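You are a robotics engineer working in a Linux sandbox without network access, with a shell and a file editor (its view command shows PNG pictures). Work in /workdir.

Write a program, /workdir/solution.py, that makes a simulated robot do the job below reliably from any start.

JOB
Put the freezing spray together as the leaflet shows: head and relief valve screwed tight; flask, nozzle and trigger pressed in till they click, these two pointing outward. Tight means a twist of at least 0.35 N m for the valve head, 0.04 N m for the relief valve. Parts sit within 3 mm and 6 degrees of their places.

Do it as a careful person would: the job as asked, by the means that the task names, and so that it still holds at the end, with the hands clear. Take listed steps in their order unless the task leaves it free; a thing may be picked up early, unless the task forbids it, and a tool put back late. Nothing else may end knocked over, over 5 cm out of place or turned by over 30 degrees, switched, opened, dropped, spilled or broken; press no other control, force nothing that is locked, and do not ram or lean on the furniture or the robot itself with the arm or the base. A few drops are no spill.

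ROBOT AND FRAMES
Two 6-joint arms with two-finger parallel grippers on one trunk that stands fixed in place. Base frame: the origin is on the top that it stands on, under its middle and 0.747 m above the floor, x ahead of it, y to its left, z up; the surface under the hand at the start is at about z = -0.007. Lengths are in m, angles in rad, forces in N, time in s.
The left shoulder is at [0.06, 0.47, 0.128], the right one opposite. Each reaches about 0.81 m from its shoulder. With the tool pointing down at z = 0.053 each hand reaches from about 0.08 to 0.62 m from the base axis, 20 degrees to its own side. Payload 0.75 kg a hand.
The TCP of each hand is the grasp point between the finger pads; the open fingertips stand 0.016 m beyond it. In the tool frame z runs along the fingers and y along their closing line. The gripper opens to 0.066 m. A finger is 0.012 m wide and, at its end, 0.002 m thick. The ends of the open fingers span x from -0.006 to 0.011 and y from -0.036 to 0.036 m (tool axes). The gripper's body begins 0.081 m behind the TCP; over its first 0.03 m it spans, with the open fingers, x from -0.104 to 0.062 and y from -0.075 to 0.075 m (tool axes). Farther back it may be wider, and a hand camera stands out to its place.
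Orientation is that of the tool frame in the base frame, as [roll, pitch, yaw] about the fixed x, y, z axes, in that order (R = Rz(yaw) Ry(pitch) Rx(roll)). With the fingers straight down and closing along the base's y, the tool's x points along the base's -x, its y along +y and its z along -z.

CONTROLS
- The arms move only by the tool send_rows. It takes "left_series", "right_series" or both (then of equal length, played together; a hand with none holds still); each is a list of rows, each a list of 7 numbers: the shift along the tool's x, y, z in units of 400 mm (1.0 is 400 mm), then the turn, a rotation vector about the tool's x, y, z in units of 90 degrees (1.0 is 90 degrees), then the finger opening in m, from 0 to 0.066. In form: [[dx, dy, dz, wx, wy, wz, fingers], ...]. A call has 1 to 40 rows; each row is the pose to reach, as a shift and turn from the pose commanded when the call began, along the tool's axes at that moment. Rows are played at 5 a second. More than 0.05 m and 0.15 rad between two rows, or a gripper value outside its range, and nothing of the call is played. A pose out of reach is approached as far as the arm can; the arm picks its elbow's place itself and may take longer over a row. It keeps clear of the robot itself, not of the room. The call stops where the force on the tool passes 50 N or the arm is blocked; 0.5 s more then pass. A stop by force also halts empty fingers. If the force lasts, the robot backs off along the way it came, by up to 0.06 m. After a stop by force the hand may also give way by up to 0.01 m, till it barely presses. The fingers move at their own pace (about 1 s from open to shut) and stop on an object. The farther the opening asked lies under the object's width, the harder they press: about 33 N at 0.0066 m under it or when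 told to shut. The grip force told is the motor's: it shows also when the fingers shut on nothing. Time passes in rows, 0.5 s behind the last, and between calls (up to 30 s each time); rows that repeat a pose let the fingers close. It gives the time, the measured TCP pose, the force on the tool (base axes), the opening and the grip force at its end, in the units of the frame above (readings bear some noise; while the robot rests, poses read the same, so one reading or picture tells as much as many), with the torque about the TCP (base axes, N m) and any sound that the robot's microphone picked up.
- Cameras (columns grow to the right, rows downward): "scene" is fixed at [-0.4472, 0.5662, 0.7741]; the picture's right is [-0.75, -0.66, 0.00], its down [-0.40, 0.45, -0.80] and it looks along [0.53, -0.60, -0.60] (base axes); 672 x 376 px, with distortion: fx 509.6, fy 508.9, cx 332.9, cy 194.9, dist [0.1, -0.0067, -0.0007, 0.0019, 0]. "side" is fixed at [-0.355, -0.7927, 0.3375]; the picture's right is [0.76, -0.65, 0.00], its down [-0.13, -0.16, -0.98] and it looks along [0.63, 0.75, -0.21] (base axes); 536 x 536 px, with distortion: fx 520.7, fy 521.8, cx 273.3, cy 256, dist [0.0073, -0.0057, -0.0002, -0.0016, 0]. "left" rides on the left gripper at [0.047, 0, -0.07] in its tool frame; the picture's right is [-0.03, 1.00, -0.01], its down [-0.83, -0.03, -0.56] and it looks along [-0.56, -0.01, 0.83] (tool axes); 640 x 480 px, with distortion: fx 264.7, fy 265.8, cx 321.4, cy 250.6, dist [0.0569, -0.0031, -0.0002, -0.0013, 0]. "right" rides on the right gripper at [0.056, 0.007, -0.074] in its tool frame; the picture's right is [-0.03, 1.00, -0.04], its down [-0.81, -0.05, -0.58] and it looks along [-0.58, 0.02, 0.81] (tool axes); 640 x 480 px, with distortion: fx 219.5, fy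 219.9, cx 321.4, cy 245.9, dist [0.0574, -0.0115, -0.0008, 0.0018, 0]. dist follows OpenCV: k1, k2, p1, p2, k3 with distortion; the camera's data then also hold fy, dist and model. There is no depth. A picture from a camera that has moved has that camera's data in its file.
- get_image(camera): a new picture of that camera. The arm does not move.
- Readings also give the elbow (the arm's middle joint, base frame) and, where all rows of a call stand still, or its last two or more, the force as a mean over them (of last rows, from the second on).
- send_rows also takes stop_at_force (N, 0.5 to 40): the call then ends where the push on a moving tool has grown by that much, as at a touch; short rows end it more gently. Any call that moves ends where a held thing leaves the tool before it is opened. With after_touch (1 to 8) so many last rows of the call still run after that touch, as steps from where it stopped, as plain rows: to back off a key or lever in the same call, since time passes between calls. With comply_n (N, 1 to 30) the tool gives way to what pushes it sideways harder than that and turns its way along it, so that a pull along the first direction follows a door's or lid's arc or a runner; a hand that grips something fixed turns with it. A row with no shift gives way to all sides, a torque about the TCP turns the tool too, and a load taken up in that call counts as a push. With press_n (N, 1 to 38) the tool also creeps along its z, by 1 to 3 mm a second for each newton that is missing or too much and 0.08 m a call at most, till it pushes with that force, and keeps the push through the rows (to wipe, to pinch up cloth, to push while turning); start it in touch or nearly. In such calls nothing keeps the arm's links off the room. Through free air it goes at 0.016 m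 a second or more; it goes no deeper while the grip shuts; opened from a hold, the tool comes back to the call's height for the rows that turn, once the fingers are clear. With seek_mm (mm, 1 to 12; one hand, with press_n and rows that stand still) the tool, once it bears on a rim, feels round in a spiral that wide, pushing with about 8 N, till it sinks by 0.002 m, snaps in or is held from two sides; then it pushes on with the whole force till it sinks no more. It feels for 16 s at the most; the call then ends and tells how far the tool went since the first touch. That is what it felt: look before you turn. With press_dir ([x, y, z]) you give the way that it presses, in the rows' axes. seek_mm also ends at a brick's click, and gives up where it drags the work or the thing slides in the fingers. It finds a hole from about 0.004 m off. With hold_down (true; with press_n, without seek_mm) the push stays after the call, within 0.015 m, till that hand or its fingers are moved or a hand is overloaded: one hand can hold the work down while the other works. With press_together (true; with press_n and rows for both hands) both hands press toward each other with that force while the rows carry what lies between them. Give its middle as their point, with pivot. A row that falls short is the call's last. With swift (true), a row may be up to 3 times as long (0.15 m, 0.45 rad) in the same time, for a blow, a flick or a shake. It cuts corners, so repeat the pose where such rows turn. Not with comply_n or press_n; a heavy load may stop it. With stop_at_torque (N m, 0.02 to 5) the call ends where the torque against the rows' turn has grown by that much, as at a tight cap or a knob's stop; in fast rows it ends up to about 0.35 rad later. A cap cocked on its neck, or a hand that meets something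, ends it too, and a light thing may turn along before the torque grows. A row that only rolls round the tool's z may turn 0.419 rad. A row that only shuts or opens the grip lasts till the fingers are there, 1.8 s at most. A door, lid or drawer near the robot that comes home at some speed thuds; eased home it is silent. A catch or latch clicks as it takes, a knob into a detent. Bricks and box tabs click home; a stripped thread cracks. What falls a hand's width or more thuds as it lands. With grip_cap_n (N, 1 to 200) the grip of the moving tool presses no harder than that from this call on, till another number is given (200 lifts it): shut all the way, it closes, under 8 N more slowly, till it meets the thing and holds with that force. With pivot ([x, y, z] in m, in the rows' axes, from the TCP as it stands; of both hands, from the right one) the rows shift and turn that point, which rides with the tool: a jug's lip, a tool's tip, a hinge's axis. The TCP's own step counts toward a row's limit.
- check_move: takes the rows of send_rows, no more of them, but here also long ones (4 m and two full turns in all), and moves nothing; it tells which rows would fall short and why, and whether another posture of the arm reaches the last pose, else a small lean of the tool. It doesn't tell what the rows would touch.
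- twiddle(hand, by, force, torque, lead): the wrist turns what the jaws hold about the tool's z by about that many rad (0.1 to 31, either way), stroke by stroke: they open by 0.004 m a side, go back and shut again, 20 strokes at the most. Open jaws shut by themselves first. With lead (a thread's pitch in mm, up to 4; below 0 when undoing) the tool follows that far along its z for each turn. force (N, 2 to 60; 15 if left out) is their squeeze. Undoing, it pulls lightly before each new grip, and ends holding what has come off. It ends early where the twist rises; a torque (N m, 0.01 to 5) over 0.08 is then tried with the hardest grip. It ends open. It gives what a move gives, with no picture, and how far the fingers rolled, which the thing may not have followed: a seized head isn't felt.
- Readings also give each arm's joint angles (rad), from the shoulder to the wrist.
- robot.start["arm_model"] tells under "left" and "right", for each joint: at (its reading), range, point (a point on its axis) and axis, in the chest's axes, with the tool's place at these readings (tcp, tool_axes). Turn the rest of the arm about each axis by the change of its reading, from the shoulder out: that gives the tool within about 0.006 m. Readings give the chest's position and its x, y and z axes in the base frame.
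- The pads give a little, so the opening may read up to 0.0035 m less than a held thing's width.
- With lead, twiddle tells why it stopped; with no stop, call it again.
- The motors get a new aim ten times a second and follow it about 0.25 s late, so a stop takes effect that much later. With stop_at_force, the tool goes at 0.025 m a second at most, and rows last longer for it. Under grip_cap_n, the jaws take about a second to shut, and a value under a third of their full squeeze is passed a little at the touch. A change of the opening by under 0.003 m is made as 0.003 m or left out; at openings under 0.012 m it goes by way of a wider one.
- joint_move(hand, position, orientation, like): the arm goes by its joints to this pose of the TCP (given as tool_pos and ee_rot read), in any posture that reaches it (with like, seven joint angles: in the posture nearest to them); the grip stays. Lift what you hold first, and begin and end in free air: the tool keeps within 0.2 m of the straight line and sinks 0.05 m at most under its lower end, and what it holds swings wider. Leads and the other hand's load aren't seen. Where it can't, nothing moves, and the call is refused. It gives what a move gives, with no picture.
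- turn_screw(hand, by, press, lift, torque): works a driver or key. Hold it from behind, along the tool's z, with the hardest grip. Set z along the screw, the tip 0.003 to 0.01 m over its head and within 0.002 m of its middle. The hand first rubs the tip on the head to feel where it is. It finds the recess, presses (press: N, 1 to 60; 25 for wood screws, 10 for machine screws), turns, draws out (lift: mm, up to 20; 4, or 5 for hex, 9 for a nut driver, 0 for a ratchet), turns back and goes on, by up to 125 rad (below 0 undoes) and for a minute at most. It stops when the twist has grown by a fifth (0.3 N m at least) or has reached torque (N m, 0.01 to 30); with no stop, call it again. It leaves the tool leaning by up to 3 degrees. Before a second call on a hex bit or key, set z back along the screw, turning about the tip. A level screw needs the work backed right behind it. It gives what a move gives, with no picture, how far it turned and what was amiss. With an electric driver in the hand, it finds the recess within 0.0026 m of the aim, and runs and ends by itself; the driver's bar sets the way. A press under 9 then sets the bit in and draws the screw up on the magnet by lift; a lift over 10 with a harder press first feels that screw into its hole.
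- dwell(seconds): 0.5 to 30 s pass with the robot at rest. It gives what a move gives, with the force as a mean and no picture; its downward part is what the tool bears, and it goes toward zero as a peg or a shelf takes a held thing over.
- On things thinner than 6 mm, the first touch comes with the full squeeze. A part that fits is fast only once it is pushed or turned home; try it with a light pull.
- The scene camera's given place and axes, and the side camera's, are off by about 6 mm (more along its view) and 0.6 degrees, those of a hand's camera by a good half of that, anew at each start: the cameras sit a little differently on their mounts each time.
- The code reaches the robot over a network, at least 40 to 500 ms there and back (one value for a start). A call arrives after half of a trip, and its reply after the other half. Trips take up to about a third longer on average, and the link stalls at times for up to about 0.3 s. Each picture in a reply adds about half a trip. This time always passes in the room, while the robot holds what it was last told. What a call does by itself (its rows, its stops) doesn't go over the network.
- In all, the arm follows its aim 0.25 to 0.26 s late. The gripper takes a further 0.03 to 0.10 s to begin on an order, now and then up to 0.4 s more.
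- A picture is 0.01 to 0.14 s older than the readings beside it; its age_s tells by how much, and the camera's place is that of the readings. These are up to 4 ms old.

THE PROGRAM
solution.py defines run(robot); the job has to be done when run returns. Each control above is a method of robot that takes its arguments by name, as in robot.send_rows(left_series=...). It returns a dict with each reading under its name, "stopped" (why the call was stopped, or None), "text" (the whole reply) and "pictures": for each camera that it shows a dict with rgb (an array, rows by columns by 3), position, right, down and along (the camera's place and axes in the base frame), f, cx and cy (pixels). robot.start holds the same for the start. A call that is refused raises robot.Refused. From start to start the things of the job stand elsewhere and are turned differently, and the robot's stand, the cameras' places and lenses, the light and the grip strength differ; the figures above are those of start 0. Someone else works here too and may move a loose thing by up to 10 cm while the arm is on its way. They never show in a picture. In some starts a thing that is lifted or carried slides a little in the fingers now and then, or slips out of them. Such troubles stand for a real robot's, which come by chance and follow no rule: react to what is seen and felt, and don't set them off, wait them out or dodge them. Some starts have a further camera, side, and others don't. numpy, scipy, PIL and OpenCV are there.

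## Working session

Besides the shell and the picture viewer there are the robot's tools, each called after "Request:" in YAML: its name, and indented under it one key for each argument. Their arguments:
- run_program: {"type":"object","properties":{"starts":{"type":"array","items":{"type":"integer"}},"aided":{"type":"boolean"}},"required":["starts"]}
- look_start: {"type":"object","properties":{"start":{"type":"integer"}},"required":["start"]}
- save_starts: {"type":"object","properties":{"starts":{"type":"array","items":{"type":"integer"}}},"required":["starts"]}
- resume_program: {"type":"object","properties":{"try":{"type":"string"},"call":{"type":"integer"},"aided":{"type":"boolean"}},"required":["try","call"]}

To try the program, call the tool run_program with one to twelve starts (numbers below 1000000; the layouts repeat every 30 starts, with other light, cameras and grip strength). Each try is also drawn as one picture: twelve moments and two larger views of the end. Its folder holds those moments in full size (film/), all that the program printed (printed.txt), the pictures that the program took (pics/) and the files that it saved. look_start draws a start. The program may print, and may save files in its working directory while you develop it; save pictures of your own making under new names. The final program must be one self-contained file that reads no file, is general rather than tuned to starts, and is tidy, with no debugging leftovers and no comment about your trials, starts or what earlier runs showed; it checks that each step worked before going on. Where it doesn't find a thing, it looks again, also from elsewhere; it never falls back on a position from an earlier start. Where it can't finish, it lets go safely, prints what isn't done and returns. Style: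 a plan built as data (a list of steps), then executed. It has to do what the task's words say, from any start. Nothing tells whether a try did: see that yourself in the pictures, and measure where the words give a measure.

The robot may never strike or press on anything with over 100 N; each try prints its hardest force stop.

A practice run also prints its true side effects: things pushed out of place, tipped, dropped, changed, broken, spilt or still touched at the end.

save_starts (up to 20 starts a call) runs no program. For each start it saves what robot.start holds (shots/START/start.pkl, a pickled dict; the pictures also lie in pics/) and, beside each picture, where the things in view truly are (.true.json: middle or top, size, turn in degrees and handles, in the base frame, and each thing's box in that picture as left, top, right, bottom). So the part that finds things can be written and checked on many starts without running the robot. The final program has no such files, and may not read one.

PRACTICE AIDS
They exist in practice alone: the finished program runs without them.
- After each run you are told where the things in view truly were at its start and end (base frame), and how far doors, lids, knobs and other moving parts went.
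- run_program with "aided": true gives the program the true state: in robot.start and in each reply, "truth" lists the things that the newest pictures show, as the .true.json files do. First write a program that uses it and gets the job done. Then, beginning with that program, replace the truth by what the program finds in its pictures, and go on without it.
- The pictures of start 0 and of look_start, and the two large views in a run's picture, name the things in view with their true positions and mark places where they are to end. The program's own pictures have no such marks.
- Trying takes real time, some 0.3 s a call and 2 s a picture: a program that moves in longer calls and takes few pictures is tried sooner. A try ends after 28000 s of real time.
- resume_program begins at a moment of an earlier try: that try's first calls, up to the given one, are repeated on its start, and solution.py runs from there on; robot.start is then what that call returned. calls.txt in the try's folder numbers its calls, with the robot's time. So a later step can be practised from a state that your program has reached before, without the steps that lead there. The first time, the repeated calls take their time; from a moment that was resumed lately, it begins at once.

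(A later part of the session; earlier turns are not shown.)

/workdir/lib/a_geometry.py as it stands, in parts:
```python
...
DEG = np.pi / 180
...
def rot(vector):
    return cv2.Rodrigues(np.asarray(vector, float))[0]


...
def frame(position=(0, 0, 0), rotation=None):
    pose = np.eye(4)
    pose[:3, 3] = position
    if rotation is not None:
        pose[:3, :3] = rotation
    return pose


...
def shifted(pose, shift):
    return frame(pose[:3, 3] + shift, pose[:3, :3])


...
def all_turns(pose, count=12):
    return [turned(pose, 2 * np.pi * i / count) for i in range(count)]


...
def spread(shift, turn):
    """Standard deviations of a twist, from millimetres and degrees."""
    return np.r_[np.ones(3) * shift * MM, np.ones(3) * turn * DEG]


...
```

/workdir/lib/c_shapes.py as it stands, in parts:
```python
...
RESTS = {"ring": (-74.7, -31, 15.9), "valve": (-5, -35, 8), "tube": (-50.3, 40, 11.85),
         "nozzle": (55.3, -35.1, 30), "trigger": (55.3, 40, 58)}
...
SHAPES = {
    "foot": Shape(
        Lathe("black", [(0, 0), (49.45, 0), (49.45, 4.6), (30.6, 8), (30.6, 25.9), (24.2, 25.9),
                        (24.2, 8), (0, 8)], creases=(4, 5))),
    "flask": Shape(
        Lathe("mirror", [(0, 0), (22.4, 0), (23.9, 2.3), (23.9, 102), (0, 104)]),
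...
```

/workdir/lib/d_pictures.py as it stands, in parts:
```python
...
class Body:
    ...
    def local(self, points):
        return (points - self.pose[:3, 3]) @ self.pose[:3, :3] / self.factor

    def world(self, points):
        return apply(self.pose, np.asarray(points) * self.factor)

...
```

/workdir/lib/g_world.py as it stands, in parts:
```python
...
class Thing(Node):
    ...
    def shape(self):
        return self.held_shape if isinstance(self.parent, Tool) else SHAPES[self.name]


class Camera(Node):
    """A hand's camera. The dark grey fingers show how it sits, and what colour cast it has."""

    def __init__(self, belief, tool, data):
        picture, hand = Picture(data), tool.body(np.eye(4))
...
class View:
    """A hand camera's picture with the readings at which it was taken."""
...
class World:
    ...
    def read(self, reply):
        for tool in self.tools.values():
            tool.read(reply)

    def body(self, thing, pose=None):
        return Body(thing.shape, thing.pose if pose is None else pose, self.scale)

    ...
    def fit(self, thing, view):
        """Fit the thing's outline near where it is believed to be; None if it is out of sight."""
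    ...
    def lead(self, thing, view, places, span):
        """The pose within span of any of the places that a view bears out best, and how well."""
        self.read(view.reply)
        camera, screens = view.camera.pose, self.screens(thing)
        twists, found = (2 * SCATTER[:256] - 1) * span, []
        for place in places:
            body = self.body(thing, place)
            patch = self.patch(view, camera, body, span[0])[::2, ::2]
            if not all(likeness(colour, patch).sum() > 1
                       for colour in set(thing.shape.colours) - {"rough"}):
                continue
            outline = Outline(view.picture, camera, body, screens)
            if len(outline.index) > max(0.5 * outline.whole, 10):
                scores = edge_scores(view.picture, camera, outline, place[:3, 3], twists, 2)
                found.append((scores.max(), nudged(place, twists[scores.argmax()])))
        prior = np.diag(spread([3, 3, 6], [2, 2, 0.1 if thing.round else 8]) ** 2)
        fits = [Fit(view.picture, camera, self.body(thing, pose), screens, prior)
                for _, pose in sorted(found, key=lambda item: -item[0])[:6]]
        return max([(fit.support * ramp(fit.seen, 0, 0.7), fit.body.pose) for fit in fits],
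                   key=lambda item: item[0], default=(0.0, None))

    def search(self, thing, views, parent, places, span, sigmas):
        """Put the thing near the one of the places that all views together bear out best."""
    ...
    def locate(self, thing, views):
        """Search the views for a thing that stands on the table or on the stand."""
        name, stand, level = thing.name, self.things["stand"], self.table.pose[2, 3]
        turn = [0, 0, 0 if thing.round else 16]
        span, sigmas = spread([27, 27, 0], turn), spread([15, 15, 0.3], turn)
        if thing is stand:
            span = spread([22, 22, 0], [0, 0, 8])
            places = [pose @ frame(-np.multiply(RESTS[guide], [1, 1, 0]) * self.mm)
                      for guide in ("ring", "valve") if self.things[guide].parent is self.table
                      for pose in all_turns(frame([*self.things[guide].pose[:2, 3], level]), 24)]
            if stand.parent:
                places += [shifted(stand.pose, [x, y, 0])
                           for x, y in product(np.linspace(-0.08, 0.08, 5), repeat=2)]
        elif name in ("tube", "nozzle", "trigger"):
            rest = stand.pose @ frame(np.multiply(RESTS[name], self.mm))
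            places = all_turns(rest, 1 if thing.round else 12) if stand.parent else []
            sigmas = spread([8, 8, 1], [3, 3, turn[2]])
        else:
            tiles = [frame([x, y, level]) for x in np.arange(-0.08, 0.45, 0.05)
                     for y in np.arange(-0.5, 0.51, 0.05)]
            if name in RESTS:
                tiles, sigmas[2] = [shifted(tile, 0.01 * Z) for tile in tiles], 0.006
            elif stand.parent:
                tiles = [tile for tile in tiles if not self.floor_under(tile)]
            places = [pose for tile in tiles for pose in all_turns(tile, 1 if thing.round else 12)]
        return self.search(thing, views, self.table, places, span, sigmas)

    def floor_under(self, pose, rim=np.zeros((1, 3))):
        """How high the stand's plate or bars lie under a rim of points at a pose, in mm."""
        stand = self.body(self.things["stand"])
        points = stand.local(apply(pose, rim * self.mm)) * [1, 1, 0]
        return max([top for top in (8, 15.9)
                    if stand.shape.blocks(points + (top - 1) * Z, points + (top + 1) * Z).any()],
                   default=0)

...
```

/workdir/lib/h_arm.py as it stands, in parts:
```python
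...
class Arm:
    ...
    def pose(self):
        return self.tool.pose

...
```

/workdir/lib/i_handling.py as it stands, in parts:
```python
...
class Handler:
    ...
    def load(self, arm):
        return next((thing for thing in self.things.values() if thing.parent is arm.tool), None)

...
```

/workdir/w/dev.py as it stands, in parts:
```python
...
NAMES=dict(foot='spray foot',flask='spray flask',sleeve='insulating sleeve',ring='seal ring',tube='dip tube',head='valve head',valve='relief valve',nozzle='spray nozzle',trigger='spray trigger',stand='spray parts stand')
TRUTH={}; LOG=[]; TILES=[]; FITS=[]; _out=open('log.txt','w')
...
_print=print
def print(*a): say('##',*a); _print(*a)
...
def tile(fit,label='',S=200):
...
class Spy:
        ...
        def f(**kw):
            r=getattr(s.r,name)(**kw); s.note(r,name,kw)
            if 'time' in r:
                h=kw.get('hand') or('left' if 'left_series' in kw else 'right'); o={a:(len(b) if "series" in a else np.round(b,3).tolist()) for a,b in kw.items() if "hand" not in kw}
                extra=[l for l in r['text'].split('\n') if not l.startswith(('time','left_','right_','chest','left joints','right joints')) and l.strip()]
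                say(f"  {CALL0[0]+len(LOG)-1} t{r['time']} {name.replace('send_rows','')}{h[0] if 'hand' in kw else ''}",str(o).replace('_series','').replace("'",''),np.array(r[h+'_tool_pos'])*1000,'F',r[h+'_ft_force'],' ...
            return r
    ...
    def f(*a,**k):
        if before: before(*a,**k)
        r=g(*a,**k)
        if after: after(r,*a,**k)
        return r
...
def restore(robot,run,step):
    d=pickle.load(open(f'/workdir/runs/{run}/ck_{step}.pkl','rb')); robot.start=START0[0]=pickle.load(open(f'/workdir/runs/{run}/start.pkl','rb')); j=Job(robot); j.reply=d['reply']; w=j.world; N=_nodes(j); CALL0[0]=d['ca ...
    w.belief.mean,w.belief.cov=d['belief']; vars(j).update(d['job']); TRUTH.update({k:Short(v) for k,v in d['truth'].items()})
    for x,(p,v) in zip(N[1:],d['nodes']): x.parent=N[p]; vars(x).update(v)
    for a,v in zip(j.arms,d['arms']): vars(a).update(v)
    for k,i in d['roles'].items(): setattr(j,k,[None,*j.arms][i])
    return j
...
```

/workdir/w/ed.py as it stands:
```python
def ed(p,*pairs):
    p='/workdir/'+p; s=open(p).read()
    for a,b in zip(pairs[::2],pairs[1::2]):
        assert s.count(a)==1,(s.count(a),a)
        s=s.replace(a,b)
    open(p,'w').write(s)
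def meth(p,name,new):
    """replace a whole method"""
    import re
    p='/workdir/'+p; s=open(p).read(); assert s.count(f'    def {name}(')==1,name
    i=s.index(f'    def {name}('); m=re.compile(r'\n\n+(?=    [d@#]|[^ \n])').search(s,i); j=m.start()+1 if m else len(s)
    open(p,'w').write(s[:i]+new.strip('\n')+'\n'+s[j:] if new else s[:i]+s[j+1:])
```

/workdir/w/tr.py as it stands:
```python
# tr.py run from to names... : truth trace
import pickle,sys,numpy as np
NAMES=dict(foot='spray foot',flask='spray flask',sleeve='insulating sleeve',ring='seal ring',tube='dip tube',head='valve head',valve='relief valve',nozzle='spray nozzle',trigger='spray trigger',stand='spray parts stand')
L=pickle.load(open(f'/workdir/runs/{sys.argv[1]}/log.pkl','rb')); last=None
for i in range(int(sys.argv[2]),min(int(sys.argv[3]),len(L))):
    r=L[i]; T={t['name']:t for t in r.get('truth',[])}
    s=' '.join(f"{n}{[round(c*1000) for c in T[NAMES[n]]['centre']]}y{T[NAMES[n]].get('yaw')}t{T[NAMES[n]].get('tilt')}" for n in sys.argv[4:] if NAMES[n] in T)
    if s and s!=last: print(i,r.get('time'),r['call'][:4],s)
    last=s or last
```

```bash
cd /workdir && grep -v "^search" runs/077_start7/log.txt | awk '/^  2[0-9] t/{p=1} p' | grep -v -E "fit [0-9]*l (foot|stand|ring|flask|head|sleeve|nozzle|trigger|valve)" | head -24 | cut -c1-125; echo; grep -v "^search" runs/077_start23/log.txt | awk '/^  2[2-9] t/{p=1} p' | grep -v -E "fit [0-9]*r (foot|stand|ring|flask|head|sleeve|nozzle|trigger|valve)" | head -18 | cut -c1-125; python3 w/tr.py 077_start23 22 42 tube | cut -c1-150 | tail -12
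```

```text
  20 t32.9  {right: 6} [180.7 -78.5 219. ] F [-3.3, -14.9, -7.6] T [0.31, -0.2, 0.0] op66.0 g0.1
  22 t66.7  {left: 14} [ 96.5  69.9 186.3] F [-0.6, 15.0, -5.8] T [0.23, 0.1, -0.04] op66.0 g0.1
    fit 23l tube sup0.99 seen0.58 len168 m0.8 [ 0.2 -0.5 -0.8 -0.1 -0.5 -0. ]
  24 t69.3  {left: 4} [ 96.7  69.6 146.2] F [1.5, -2.8, 7.7] T [0.36, 0.12, -0.02] op27.0 g0.1
    fit 25l tube sup0.94 seen0.55 len199 m0.6 [-0.3  0.4  0.1  0.4  0.2 -0. ]
  26 t71.0  {left: 3} [ 97.   70.8 139.8] F [-0.7, -2.8, 7.4] T [0.35, 0.07, -0.06] op27.0 g0.1
  27 t72.8  {left: 5} [ 98.4  70.9 116.6] F [-1.1, -2.6, 6.7] T [0.33, 0.01, 0.0] op27.0 g0.2
    fit 28l tube sup0.86 seen0.48 len194 m0.4 [ 0.5 -0.1 -0.2  0.1 -0.1  0. ]
  29 t74.3  {left: 2} [ 98.1  71.3 114.2] F [-0.8, 4.9, 3.2] T [0.22, -0.02, -0.04] op27.0 g0.1
  30 t75.4  {left: 2} [ 98.1  71.4 113.1] F [-0.3, 7.8, 1.9] T [0.32, 0.01, -0.02] op27.0 g0.0
  31 t76.9  {left: 4} [ 97.8  70.5 113.3] F [-1.1, -3.3, 0.1] T [-0.36, -0.11, 0.02] op10.5 g33.0
## tube the tube does not show in the fingers
  33 t79.0  {left: 4, grip_cap_n: 200} [ 98.   69.5 113.2] F [2.0, -8.7, 2.8] T [0.35, 0.01, -0.04] op22.6 g0.1
  34 t80.3  {left: 3} [ 97.4  70.7 120.7] F [0.8, 1.3, -10.1] T [-0.33, -0.01, 0.06] op22.6 g0.0
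  35 t82.2  {left: 6} [ 97.   69.9 167.9] F [0.1, 0.6, -11.0] T [-0.34, 0.02, 0.03] op22.6 g0.2
  36 t83.8  {left: 4} [ 97.1  70.2 168.3] F [-1.3, -1.5, -0.4] T [0.35, -0.04, -0.01] op66.0 g0.1
  38 t85.8  {right: 4, grip_cap_n: 200} [180.5 -78.4 219.5] F [-0.3, 3.0, 2.7] T [-0.33, 0.2, -0.01] op66.0 g0.2
  39 t87.8  {right: 6} [180.3 -78.2 230.7] F [-3.1, -9.0, -7.8] T [0.38, -0.05, 0.0] op66.0 g0.0
  40 t91.7  {left: 16} [161.2 165.5 137.4] F [-0.7, -2.0, 7.3] T [0.3, 0.1, 0.08] op66.0 g0.0
    fit 41l tube sup0.93 seen0.39 len98 m0.4 [-0.2 -0.2 -0.2 -0.2  0.2 -0. ]
  42 t94.5  {left: 5} [162.4 166.3  95.1] F [-0.4, -2.3, 8.0] T [0.38, 0.08, -0.02] op19.5 g0.0
  44 t96.1  {left: 3} [162.7 166.2  87.5] F [1.6, -2.6, 7.5] T [0.35, 0.02, -0.08] op19.5 g0.1
  45 t97.2  {left: 2} [162.1 167.5  87.2] F [-0.6, 2.1, -1.5] T [-0.34, -0.04, 0.07] op19.5 g0.0
  46 t99.0  {left: 5} [164.2 166.1  64.8] F [0.6, -3.2, 8.0] T [0.31, 0.1, 0.05] op19.5 g0.0

  22 t68.5  {right: 10} [244.9 -70.3 184.7] F [1.0, 4.2, 7.9] T [-0.37, 0.23, 0.0] op65.9 g0.1
    fit 23r tube sup0.95 seen0.68 len185 m0.6 [ 0.1 -0.1 -0.9  0.1 -0.   0. ]
  24 t71.3  {right: 5} [245.2 -70.3 144. ] F [1.4, 3.7, 7.4] T [-0.37, 0.25, -0.02] op27.0 g0.1
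    fit 25r tube sup0.89 seen0.66 len219 m0.6 [-0.   0.7 -0.2  0.2  0.  -0. ]
  26 t73.3  {right: 3} [244.8 -70.4 136.2] F [2.8, 3.8, 7.3] T [-0.37, 0.29, 0.0] op27.0 g0.0
  27 t74.5  {right: 2} [244.8 -70.4 135.9] F [-1.1, -3.3, 2.9] T [0.09, 0.02, 0.02] op27.0 g0.1
  28 t75.7  {right: 2} [244.4 -71.3 133.8] F [-4.7, -10.2, -1.5] T [0.4, -0.08, 0.0] op27.0 g0.0
  29 t77.5  {right: 5} [244.6 -71.  111.8] F [1.9, 3.9, 7.4] T [-0.41, 0.24, -0.02] op27.0 g0.1
    fit 30r tube sup0.84 seen0.60 len236 m0.5 [-0.4  0.5 -0.3  0.1  0.   0. ]
  31 t79.3  {right: 2} [244.2 -71.  107.4] F [-3.9, -12.1, -0.5] T [0.3, -0.05, -0.03] op27.0 g0.2
  32 t80.9  {right: 4} [243.9 -70.8 107.3] F [3.1, 5.9, 2.0] T [-0.08, 0.01, -0.06] op0.0 g25.4
  33 t82.5  {right: 4} [244.  -70.9 107.3] F [2.8, 7.7, 2.4] T [-0.39, 0.08, 0.01] op27.0 g0.1
## tube the fingers missed the tube
  34 t84.2  {right: 4, grip_cap_n: 200} [244.  -70.9 107.3] F [2.5, 6.1, 1.8] T [-0.37, 0.09, 0.0] op27.0 g0.0
  35 t85.6  {right: 3} [244.1 -71.2 114.1] F [-0.8, -2.0, -9.6] T [0.4, -0.06, -0.11] op27.0 g0.0
  36 t87.6  {right: 6} [244.6 -71.6 163. ] F [-0.6, -2.7, -9.3] T [0.41, -0.2, 0.0] op27.0 g0.0
  37 t89.2  {right: 4} [244.6 -71.7 163. ] F [3.5, 7.8, 1.4] T [0.02, -0.11, 0.01] op65.9 g0.1
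  39 t93.5  {right: 14} [ 187.3 -238.1  130.6] F [5.5, 14.0, 3.8] T [-0.41, 0.09, 0.09] op65.9 g0.2
22 68.5 send tube[239, -72, 53]y100.0t4
31 79.3 send tube[239, -72, 53]y100.0t5
32 80.9 send tube[415, -133, 3]y20.0t84
33 82.5 send tube[413, -138, 3]y18.0t84
```

```bash
cd /workdir && python3 - <<'E'
import cv2,glob,numpy as np,pickle
def pic(run,n):
    L=pickle.load(open(f'runs/{run}/log.pkl','rb')); k=sum(r['call']=='get_image' for r in L[:n+1]); P=sorted(glob.glob(f'runs/{run}/pics/*.png')); P=[p for p in P if not p.split('/')[-1].startswith('000')]
    return cv2.imread(P[k-1])[::-1,::-1]
ims=[pic('077_start23',30),pic('077_start7',28),pic('077_start7',32)]
cv2.imwrite('w/a.png',np.hstack([cv2.resize((255*(i[150:350,230:410]/255)**.7).astype(np.uint8),None,fx=2,fy=2,interpolation=cv2.INTER_CUBIC) for i in ims]))
E
grep -A7 "^  46 t" runs/077_start7/log.txt | cut -c1-100 | head -3; grep -B6 "does not reach" runs/077_start7/log.txt | cut -c1-125
```

```text
  46 t99.0  {left: 5} [164.2 166.1  64.8] F [0.6, -3.2, 8.0] T [0.31, 0.1, 0.05] op19.5 g0.0
    fit 47l nozzle sup0.88 seen0.92 len576 m0.7 [ 0.1  0.1 -0.5  0.  -0.  -0. ]
  48 t100.5  {left: 2} [163.5 166.9  61.5] F [0.0, 6.0, 1.5] T [-0.36, -0.04, 0.06] op19.5 g0.1
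    fit 79l valve sup0.89 seen1.00 len125 m0.9 [ 0.   0.8  0.4 -0.4  0.4  0. ]
  80 t146.5  {left: 6} [146.   96.3  55.8] F [1.5, 0.8, -10.5] T [-0.39, -0.06, -0.03] op15.2 g32.6
    fit 81l valve sup0.85 seen1.00 len125 m0.3 [ 0.   0.1  0.1 -0.   0.   0. ]
in hand valve swing -75 [ 0.3  0.3 -0.8] [ 0.6 -0.8] op -0.6
  82 t148.4  {left: 4} [145.7  97.4  72.4] F [0.8, 1.5, -11.5] T [-0.34, -0.08, -0.02] op15.2 g33.3
  83 t149.7  {left: 3} [145.5  98.3  75. ] F [0.4, 0.7, -11.3] T [-0.34, -0.1, -0.03] op15.2 g33.3
## valve the left arm does not reach
```

View /workdir/w/a.png

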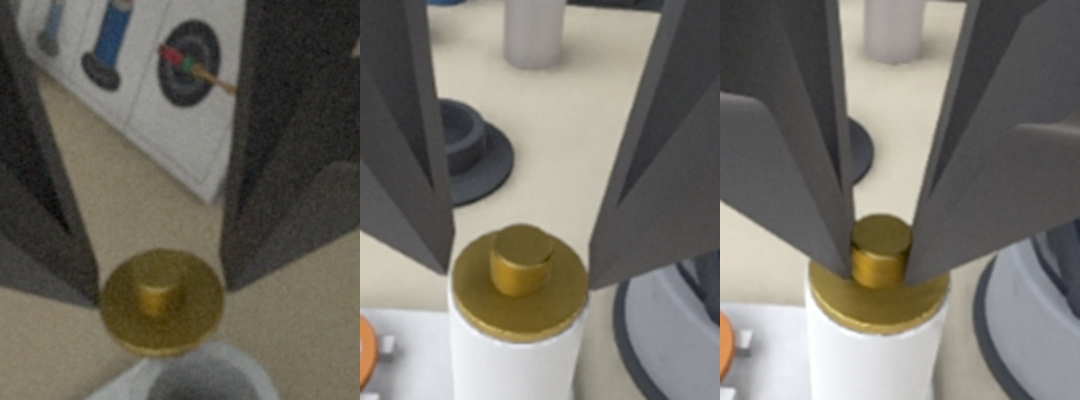

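```bash
cd /workdir && python3 - <<'E'
import pickle,numpy as np,glob
np.set_printoptions(precision=2,suppress=True,linewidth=200)
L=pickle.load(open('runs/077_start7/log.pkl','rb'))
print(np.array(L[0]['arm_model']['left']['range']).T); print(L[83]['left_joint angles'],L[83]['left_ee_rot'],L[84]['left_tool_pos'],L[84]['kw'].keys())
for p in sorted(glob.glob('runs/*/log.pkl')):
    s=int(p.split('start')[1].split('/')[0])%30
    if s not in(17,21,23,25,26,27,7,16) or int(p[5:8])<38 or 58<int(p[5:8])<77: continue
    L=pickle.load(open(p,'rb')); n='dip tube' if s>16 else 'spray trigger'; o=[]; t=0
    if L[0].get('time',1)>0: continue
    for r in L:
        t=r.get('time',t)
        for x in r.get('truth',[]):
            if x['name']==n and(not o or x['tilt']!=o[-1][1]): o.append((round(t),x['tilt']))
    print(p[5:-8],round(t),o[:6])
E
```

```text
[[-3.05 -1.82  0.    0.03 -3.05 -1.83 -3.05]
 [ 3.05  1.22  0.    3.11  3.05  2.2   3.05]]
[1.339, 0.222, 0.0, 1.81, 0.01, 1.168, -1.621] [-3.086, 0.014, 0.187] [0.1461, 0.0979, 0.0751] dict_keys(['left_series', 'grip_cap_n'])
038_start7 597 [(0, 4), (229, 90)]
043_start17 193 [(0, 5)]
043_start26 201 [(0, 5)]
043_start7 452 [(0, 4), (237, 90)]
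049_start26 2 []
050_start26 63 [(0, 5)]
051_start26 385 [(0, 5), (219, 84)]
054_start26 420 [(0, 5), (346, 4), (348, 1), (356, 0), (357, 1), (359, 0)]
054_start7 491 [(0, 4), (235, 5), (275, 90)]
056_start17 434 [(0, 5), (251, 89)]
056_start7 394 [(0, 4), (222, 5), (234, 90)]
057_start16 426 [(0, 4), (221, 23), (222, 90)]
057_start17 509 [(0, 5), (274, 89)]
058_start16 134 [(0, 4), (76, 90)]
058_start17 305 [(0, 5), (194, 89)]
077_start16 234 [(0, 4), (78, 5), (112, 6), (164, 9), (166, 8), (170, 9)]
077_start17 233 [(0, 5), (84, 6), (91, 7), (92, 89)]
077_start23 254 [(0, 4), (79, 5), (81, 84)]
077_start7 263 [(0, 4), (186, 5), (192, 90)]
```

```bash
cd /workdir && cp -r lib old/v077; sed -n 1,98p lib/a_geometry.py | grep -A3 -E "^def (all_turns|turn_onto|turned|nudged|spread|wrap|frame)" | grep -v '^--' | grep -v '^$'; python3 - <<'E'
import sys; sys.path.insert(0,'w')
from ed import *
ed('lib/g_world.py','''        return self.held_shape if isinstance(self.parent, Tool) else SHAPES[self.name]
''','''        return self.held_shape if isinstance(self.parent, Tool) else SHAPES[self.name]

    @property
    def crosswise(self):
        """Whether it has fallen over, or lies across the fingers."""
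        return abs(self.local[2, 2]) < 0.75
''','''        prior = np.diag(spread([3, 3, 6], [2, 2, 0.1 if thing.round else 8]) ** 2)
''','''        prior = np.diag(np.clip(span, spread([3, 3, 6], [2, 2, 0.1]), spread([3, 3, 6], 8)) ** 2)
''','''            tiles = [frame([x, y, level]) for x in np.arange(-0.08, 0.45, 0.05)
                     for y in np.arange(-0.5, 0.51, 0.05)]
            if name in RESTS:
                tiles, sigmas[2] = [shifted(tile, 0.01 * Z) for tile in tiles], 0.006
''','''            tiles = self.tiles(0)
            if name in RESTS:
                tiles, sigmas[2] = self.tiles(0.01), 0.006
''','''    def floor_under(self''','''    def locate_fallen(self, thing, views):
        """Search the views for a thing that lies on its side."""
        sides = [frame(0 * Z, rot(way * np.pi / 2 * X)) for way in (1, -1)[:2 - thing.round]]
        places = [pose @ side for tile in self.tiles(0.011) for pose in all_turns(tile, 18)
                  for side in sides]
        return self.search(thing, views, self.table, places, spread([27, 27, 0], [4, 4, 11]),
                           spread([12, 12, 6], [8, 8, 12]))

    def tiles(self, height):
        return [frame([x, y, self.table.pose[2, 3] + height])
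                for x, y in product(np.arange(-0.08, 0.45, 0.05), np.arange(-0.5, 0.51, 0.05))]

    def floor_under(self''')
E
cat > w/fall.py <<'E'
import sys,os,pickle,time,types
os.makedirs('/tmp/o',exist_ok=True); os.chdir('/tmp/o')
import glob
exec(''.join(open(p).read() for p in sorted(glob.glob('/workdir/lib/*.py')))+open('/workdir/w/dev.py').read())
def load(run):
    j=restore(types.SimpleNamespace(),run,'x'); V=[View(j.world.cameras[s],r,d) for s,r,d in pickle.load(open(f'/workdir/runs/{run}/views.pkl','rb'))]; return j,V
if __name__=='__main__':
  T=[]
  for s in sys.argv[1:]:
    j,V=load(f'077_start{s}'); w=j.world
    for n in('valve','tube','nozzle','trigger'):
        t=j.things[n]; tr=TRUTH[NAMES[n]]; t0=time.time()
        for k,v in enumerate((V[:8],V[8:])):
            up=w.locate(t,v); ok=up or w.locate_fallen(t,v)
            if ok: break
        p=t.shape.points; mid=w.body(t).world((p.max(0)+p.min(0))/2)
        F=sorted([f for f in(w.fit(t,x) for x in v) if f],key=lambda f:-f.length*f.seen) if ok else []
        _print(s,n,'tilt',tr['tilt'],'round',k,'up' if up else 'lying' if ok else 'NONE',(mid-tr['centre'])*1000,f'tilt {np.arccos(t.pose[2,2])/DEG:.0f} {time.time()-t0:.0f}s',*[f'{f.support:.2f}/{f.seen:.1f}' for f in F[:5]])
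        if F: T.append(tile(F[0],f'{s} {n}',150))
  while len(T)%5: T.append(0*T[0])
  cv2.imwrite(f'/workdir/w/a{sys.argv[1]}.png',np.vstack([np.hstack(T[i:i+5]) for i in range(0,len(T),5)]))
E
export OMP_NUM_THREADS=1 OPENBLAS_NUM_THREADS=1; (python3 w/fall.py 7 16 22 > /tmp/f1 2>&1 &  python3 w/fall.py 17 23 > /tmp/f2 2>&1; wait); cat /tmp/f1 /tmp/f2 | tail -30
```

```text
def frame(position=(0, 0, 0), rotation=None):
    pose = np.eye(4)
    pose[:3, 3] = position
    if rotation is not None:
def nudged(pose, twist):
    """The pose shifted, and turned about its own origin, in the axes it is given in."""
    return frame(pose[:3, 3] + twist[:3], rot(twist[3:]) @ pose[:3, :3])
def turned(pose, angle):
    """The pose turned about its own z."""
    return pose @ frame(rotation=rot(Z * angle))
def all_turns(pose, count=12):
    return [turned(pose, 2 * np.pi * i / count) for i in range(count)]
def spread(shift, turn):
    """Standard deviations of a twist, from millimetres and degrees."""
    return np.r_[np.ones(3) * shift * MM, np.ones(3) * turn * DEG]
def wrap(angle):
    return (angle + np.pi) % (2 * np.pi) - np.pi
def turn_onto(a, b):
    """The smallest rotation vector that takes direction a to direction b."""
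    axis = np.cross(a, b)
    return unit(axis) * np.arctan2(norm(axis), a @ b)
7 valve tilt 0 round 0 up [-0.2 -0.1 -2.1] tilt 0 2s 0.68/1.0 0.95/1.0 1.00/1.0 1.00/1.0
7 tube tilt 0 round 0 up [ 0.2 -0.5 -2.4] tilt 1 1s 0.91/0.5 0.96/0.5 0.90/0.5 0.93/0.4 0.99/0.3
7 nozzle tilt 90 round 0 lying [ 0.6 -0.6 -2.9] tilt 90 77s 0.91/1.0 0.84/1.0 0.71/1.0 0.75/1.0 0.93/0.5
7 trigger tilt 90 round 0 lying [ 0.6 -0.5 -1.6] tilt 91 36s 0.93/0.7 0.91/0.7 0.85/0.8 0.91/0.7
16 valve tilt 131 round 1 NONE [-181.2   51.1   -7.5] tilt 169 14s
16 tube tilt 89 round 0 lying [ 3.1  1.9 -6.3] tilt 90 24s 0.75/1.0 0.67/1.0 0.80/1.0 0.71/1.0 0.84/1.0
16 nozzle tilt 79 round 0 lying [ 3.8  2.2 -6.1] tilt 81 48s 0.73/0.9 0.81/1.0 0.87/0.9 0.89/0.5
16 trigger tilt 90 round 0 lying [ 3.   2.6 -6.7] tilt 89 36s 0.98/0.8 0.89/0.8 0.93/0.8 0.93/0.7
22 valve tilt 0 round 0 up [-2.9 -1.1  2.2] tilt 0 2s 1.00/1.0 1.00/1.0 0.92/1.0 0.74/1.0 0.00/1.0
22 tube tilt 86 round 0 lying [-2.9 -0.1  1.4] tilt 86 53s 0.88/1.0 0.87/1.0 0.93/1.0 0.84/0.9 0.92/0.9
22 nozzle tilt 90 round 0 lying [-3.9 -1.2  1.5] tilt 91 114s 0.84/1.0 0.79/1.0 0.67/0.8 0.87/0.4
22 trigger tilt 90 round 0 lying [-3.2 -0.6  1.7] tilt 90 43s 0.96/0.8 0.85/0.8 0.96/0.8 0.89/0.7 0.87/0.5
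17 valve tilt 0 round 0 up [4.1 3.  2.9] tilt 0 2s 1.00/1.0 1.00/1.0 0.00/0.5
17 tube tilt 89 round 0 lying [3.1 3.4 1.1] tilt 89 24s 0.86/1.0 0.83/1.0 0.73/0.7 0.76/0.7
17 nozzle tilt 112 round 0 lying [ 4.4  2.7 -3.3] tilt 97 42s 0.66/0.9 0.86/0.9 0.82/0.9
17 trigger tilt 52 round 0 lying [-1.8  8.1 -1.2] tilt 90 34s 0.50/0.8 0.22/0.4 0.66/0.6 0.65/0.6 0.13/0.4
23 valve tilt 0 round 0 up [4.4 4.4 1. ] tilt 0 2s 0.95/1.0 1.00/1.0 0.98/1.0 0.00/1.0
23 tube tilt 84 round 0 lying [5.6 4.8 0.7] tilt 91 49s 0.70/1.0 0.53/0.6
23 nozzle tilt 90 round 0 lying [ 3.2  4.8 -0.2] tilt 91 112s 0.76/0.9 0.88/0.8 0.90/0.7
23 trigger tilt 90 round 0 lying [ 3.1  4.3 -0.1] tilt 89 40s 0.93/0.7 0.81/0.5 0.90/0.7 0.91/0.7 0.86/0.7
```

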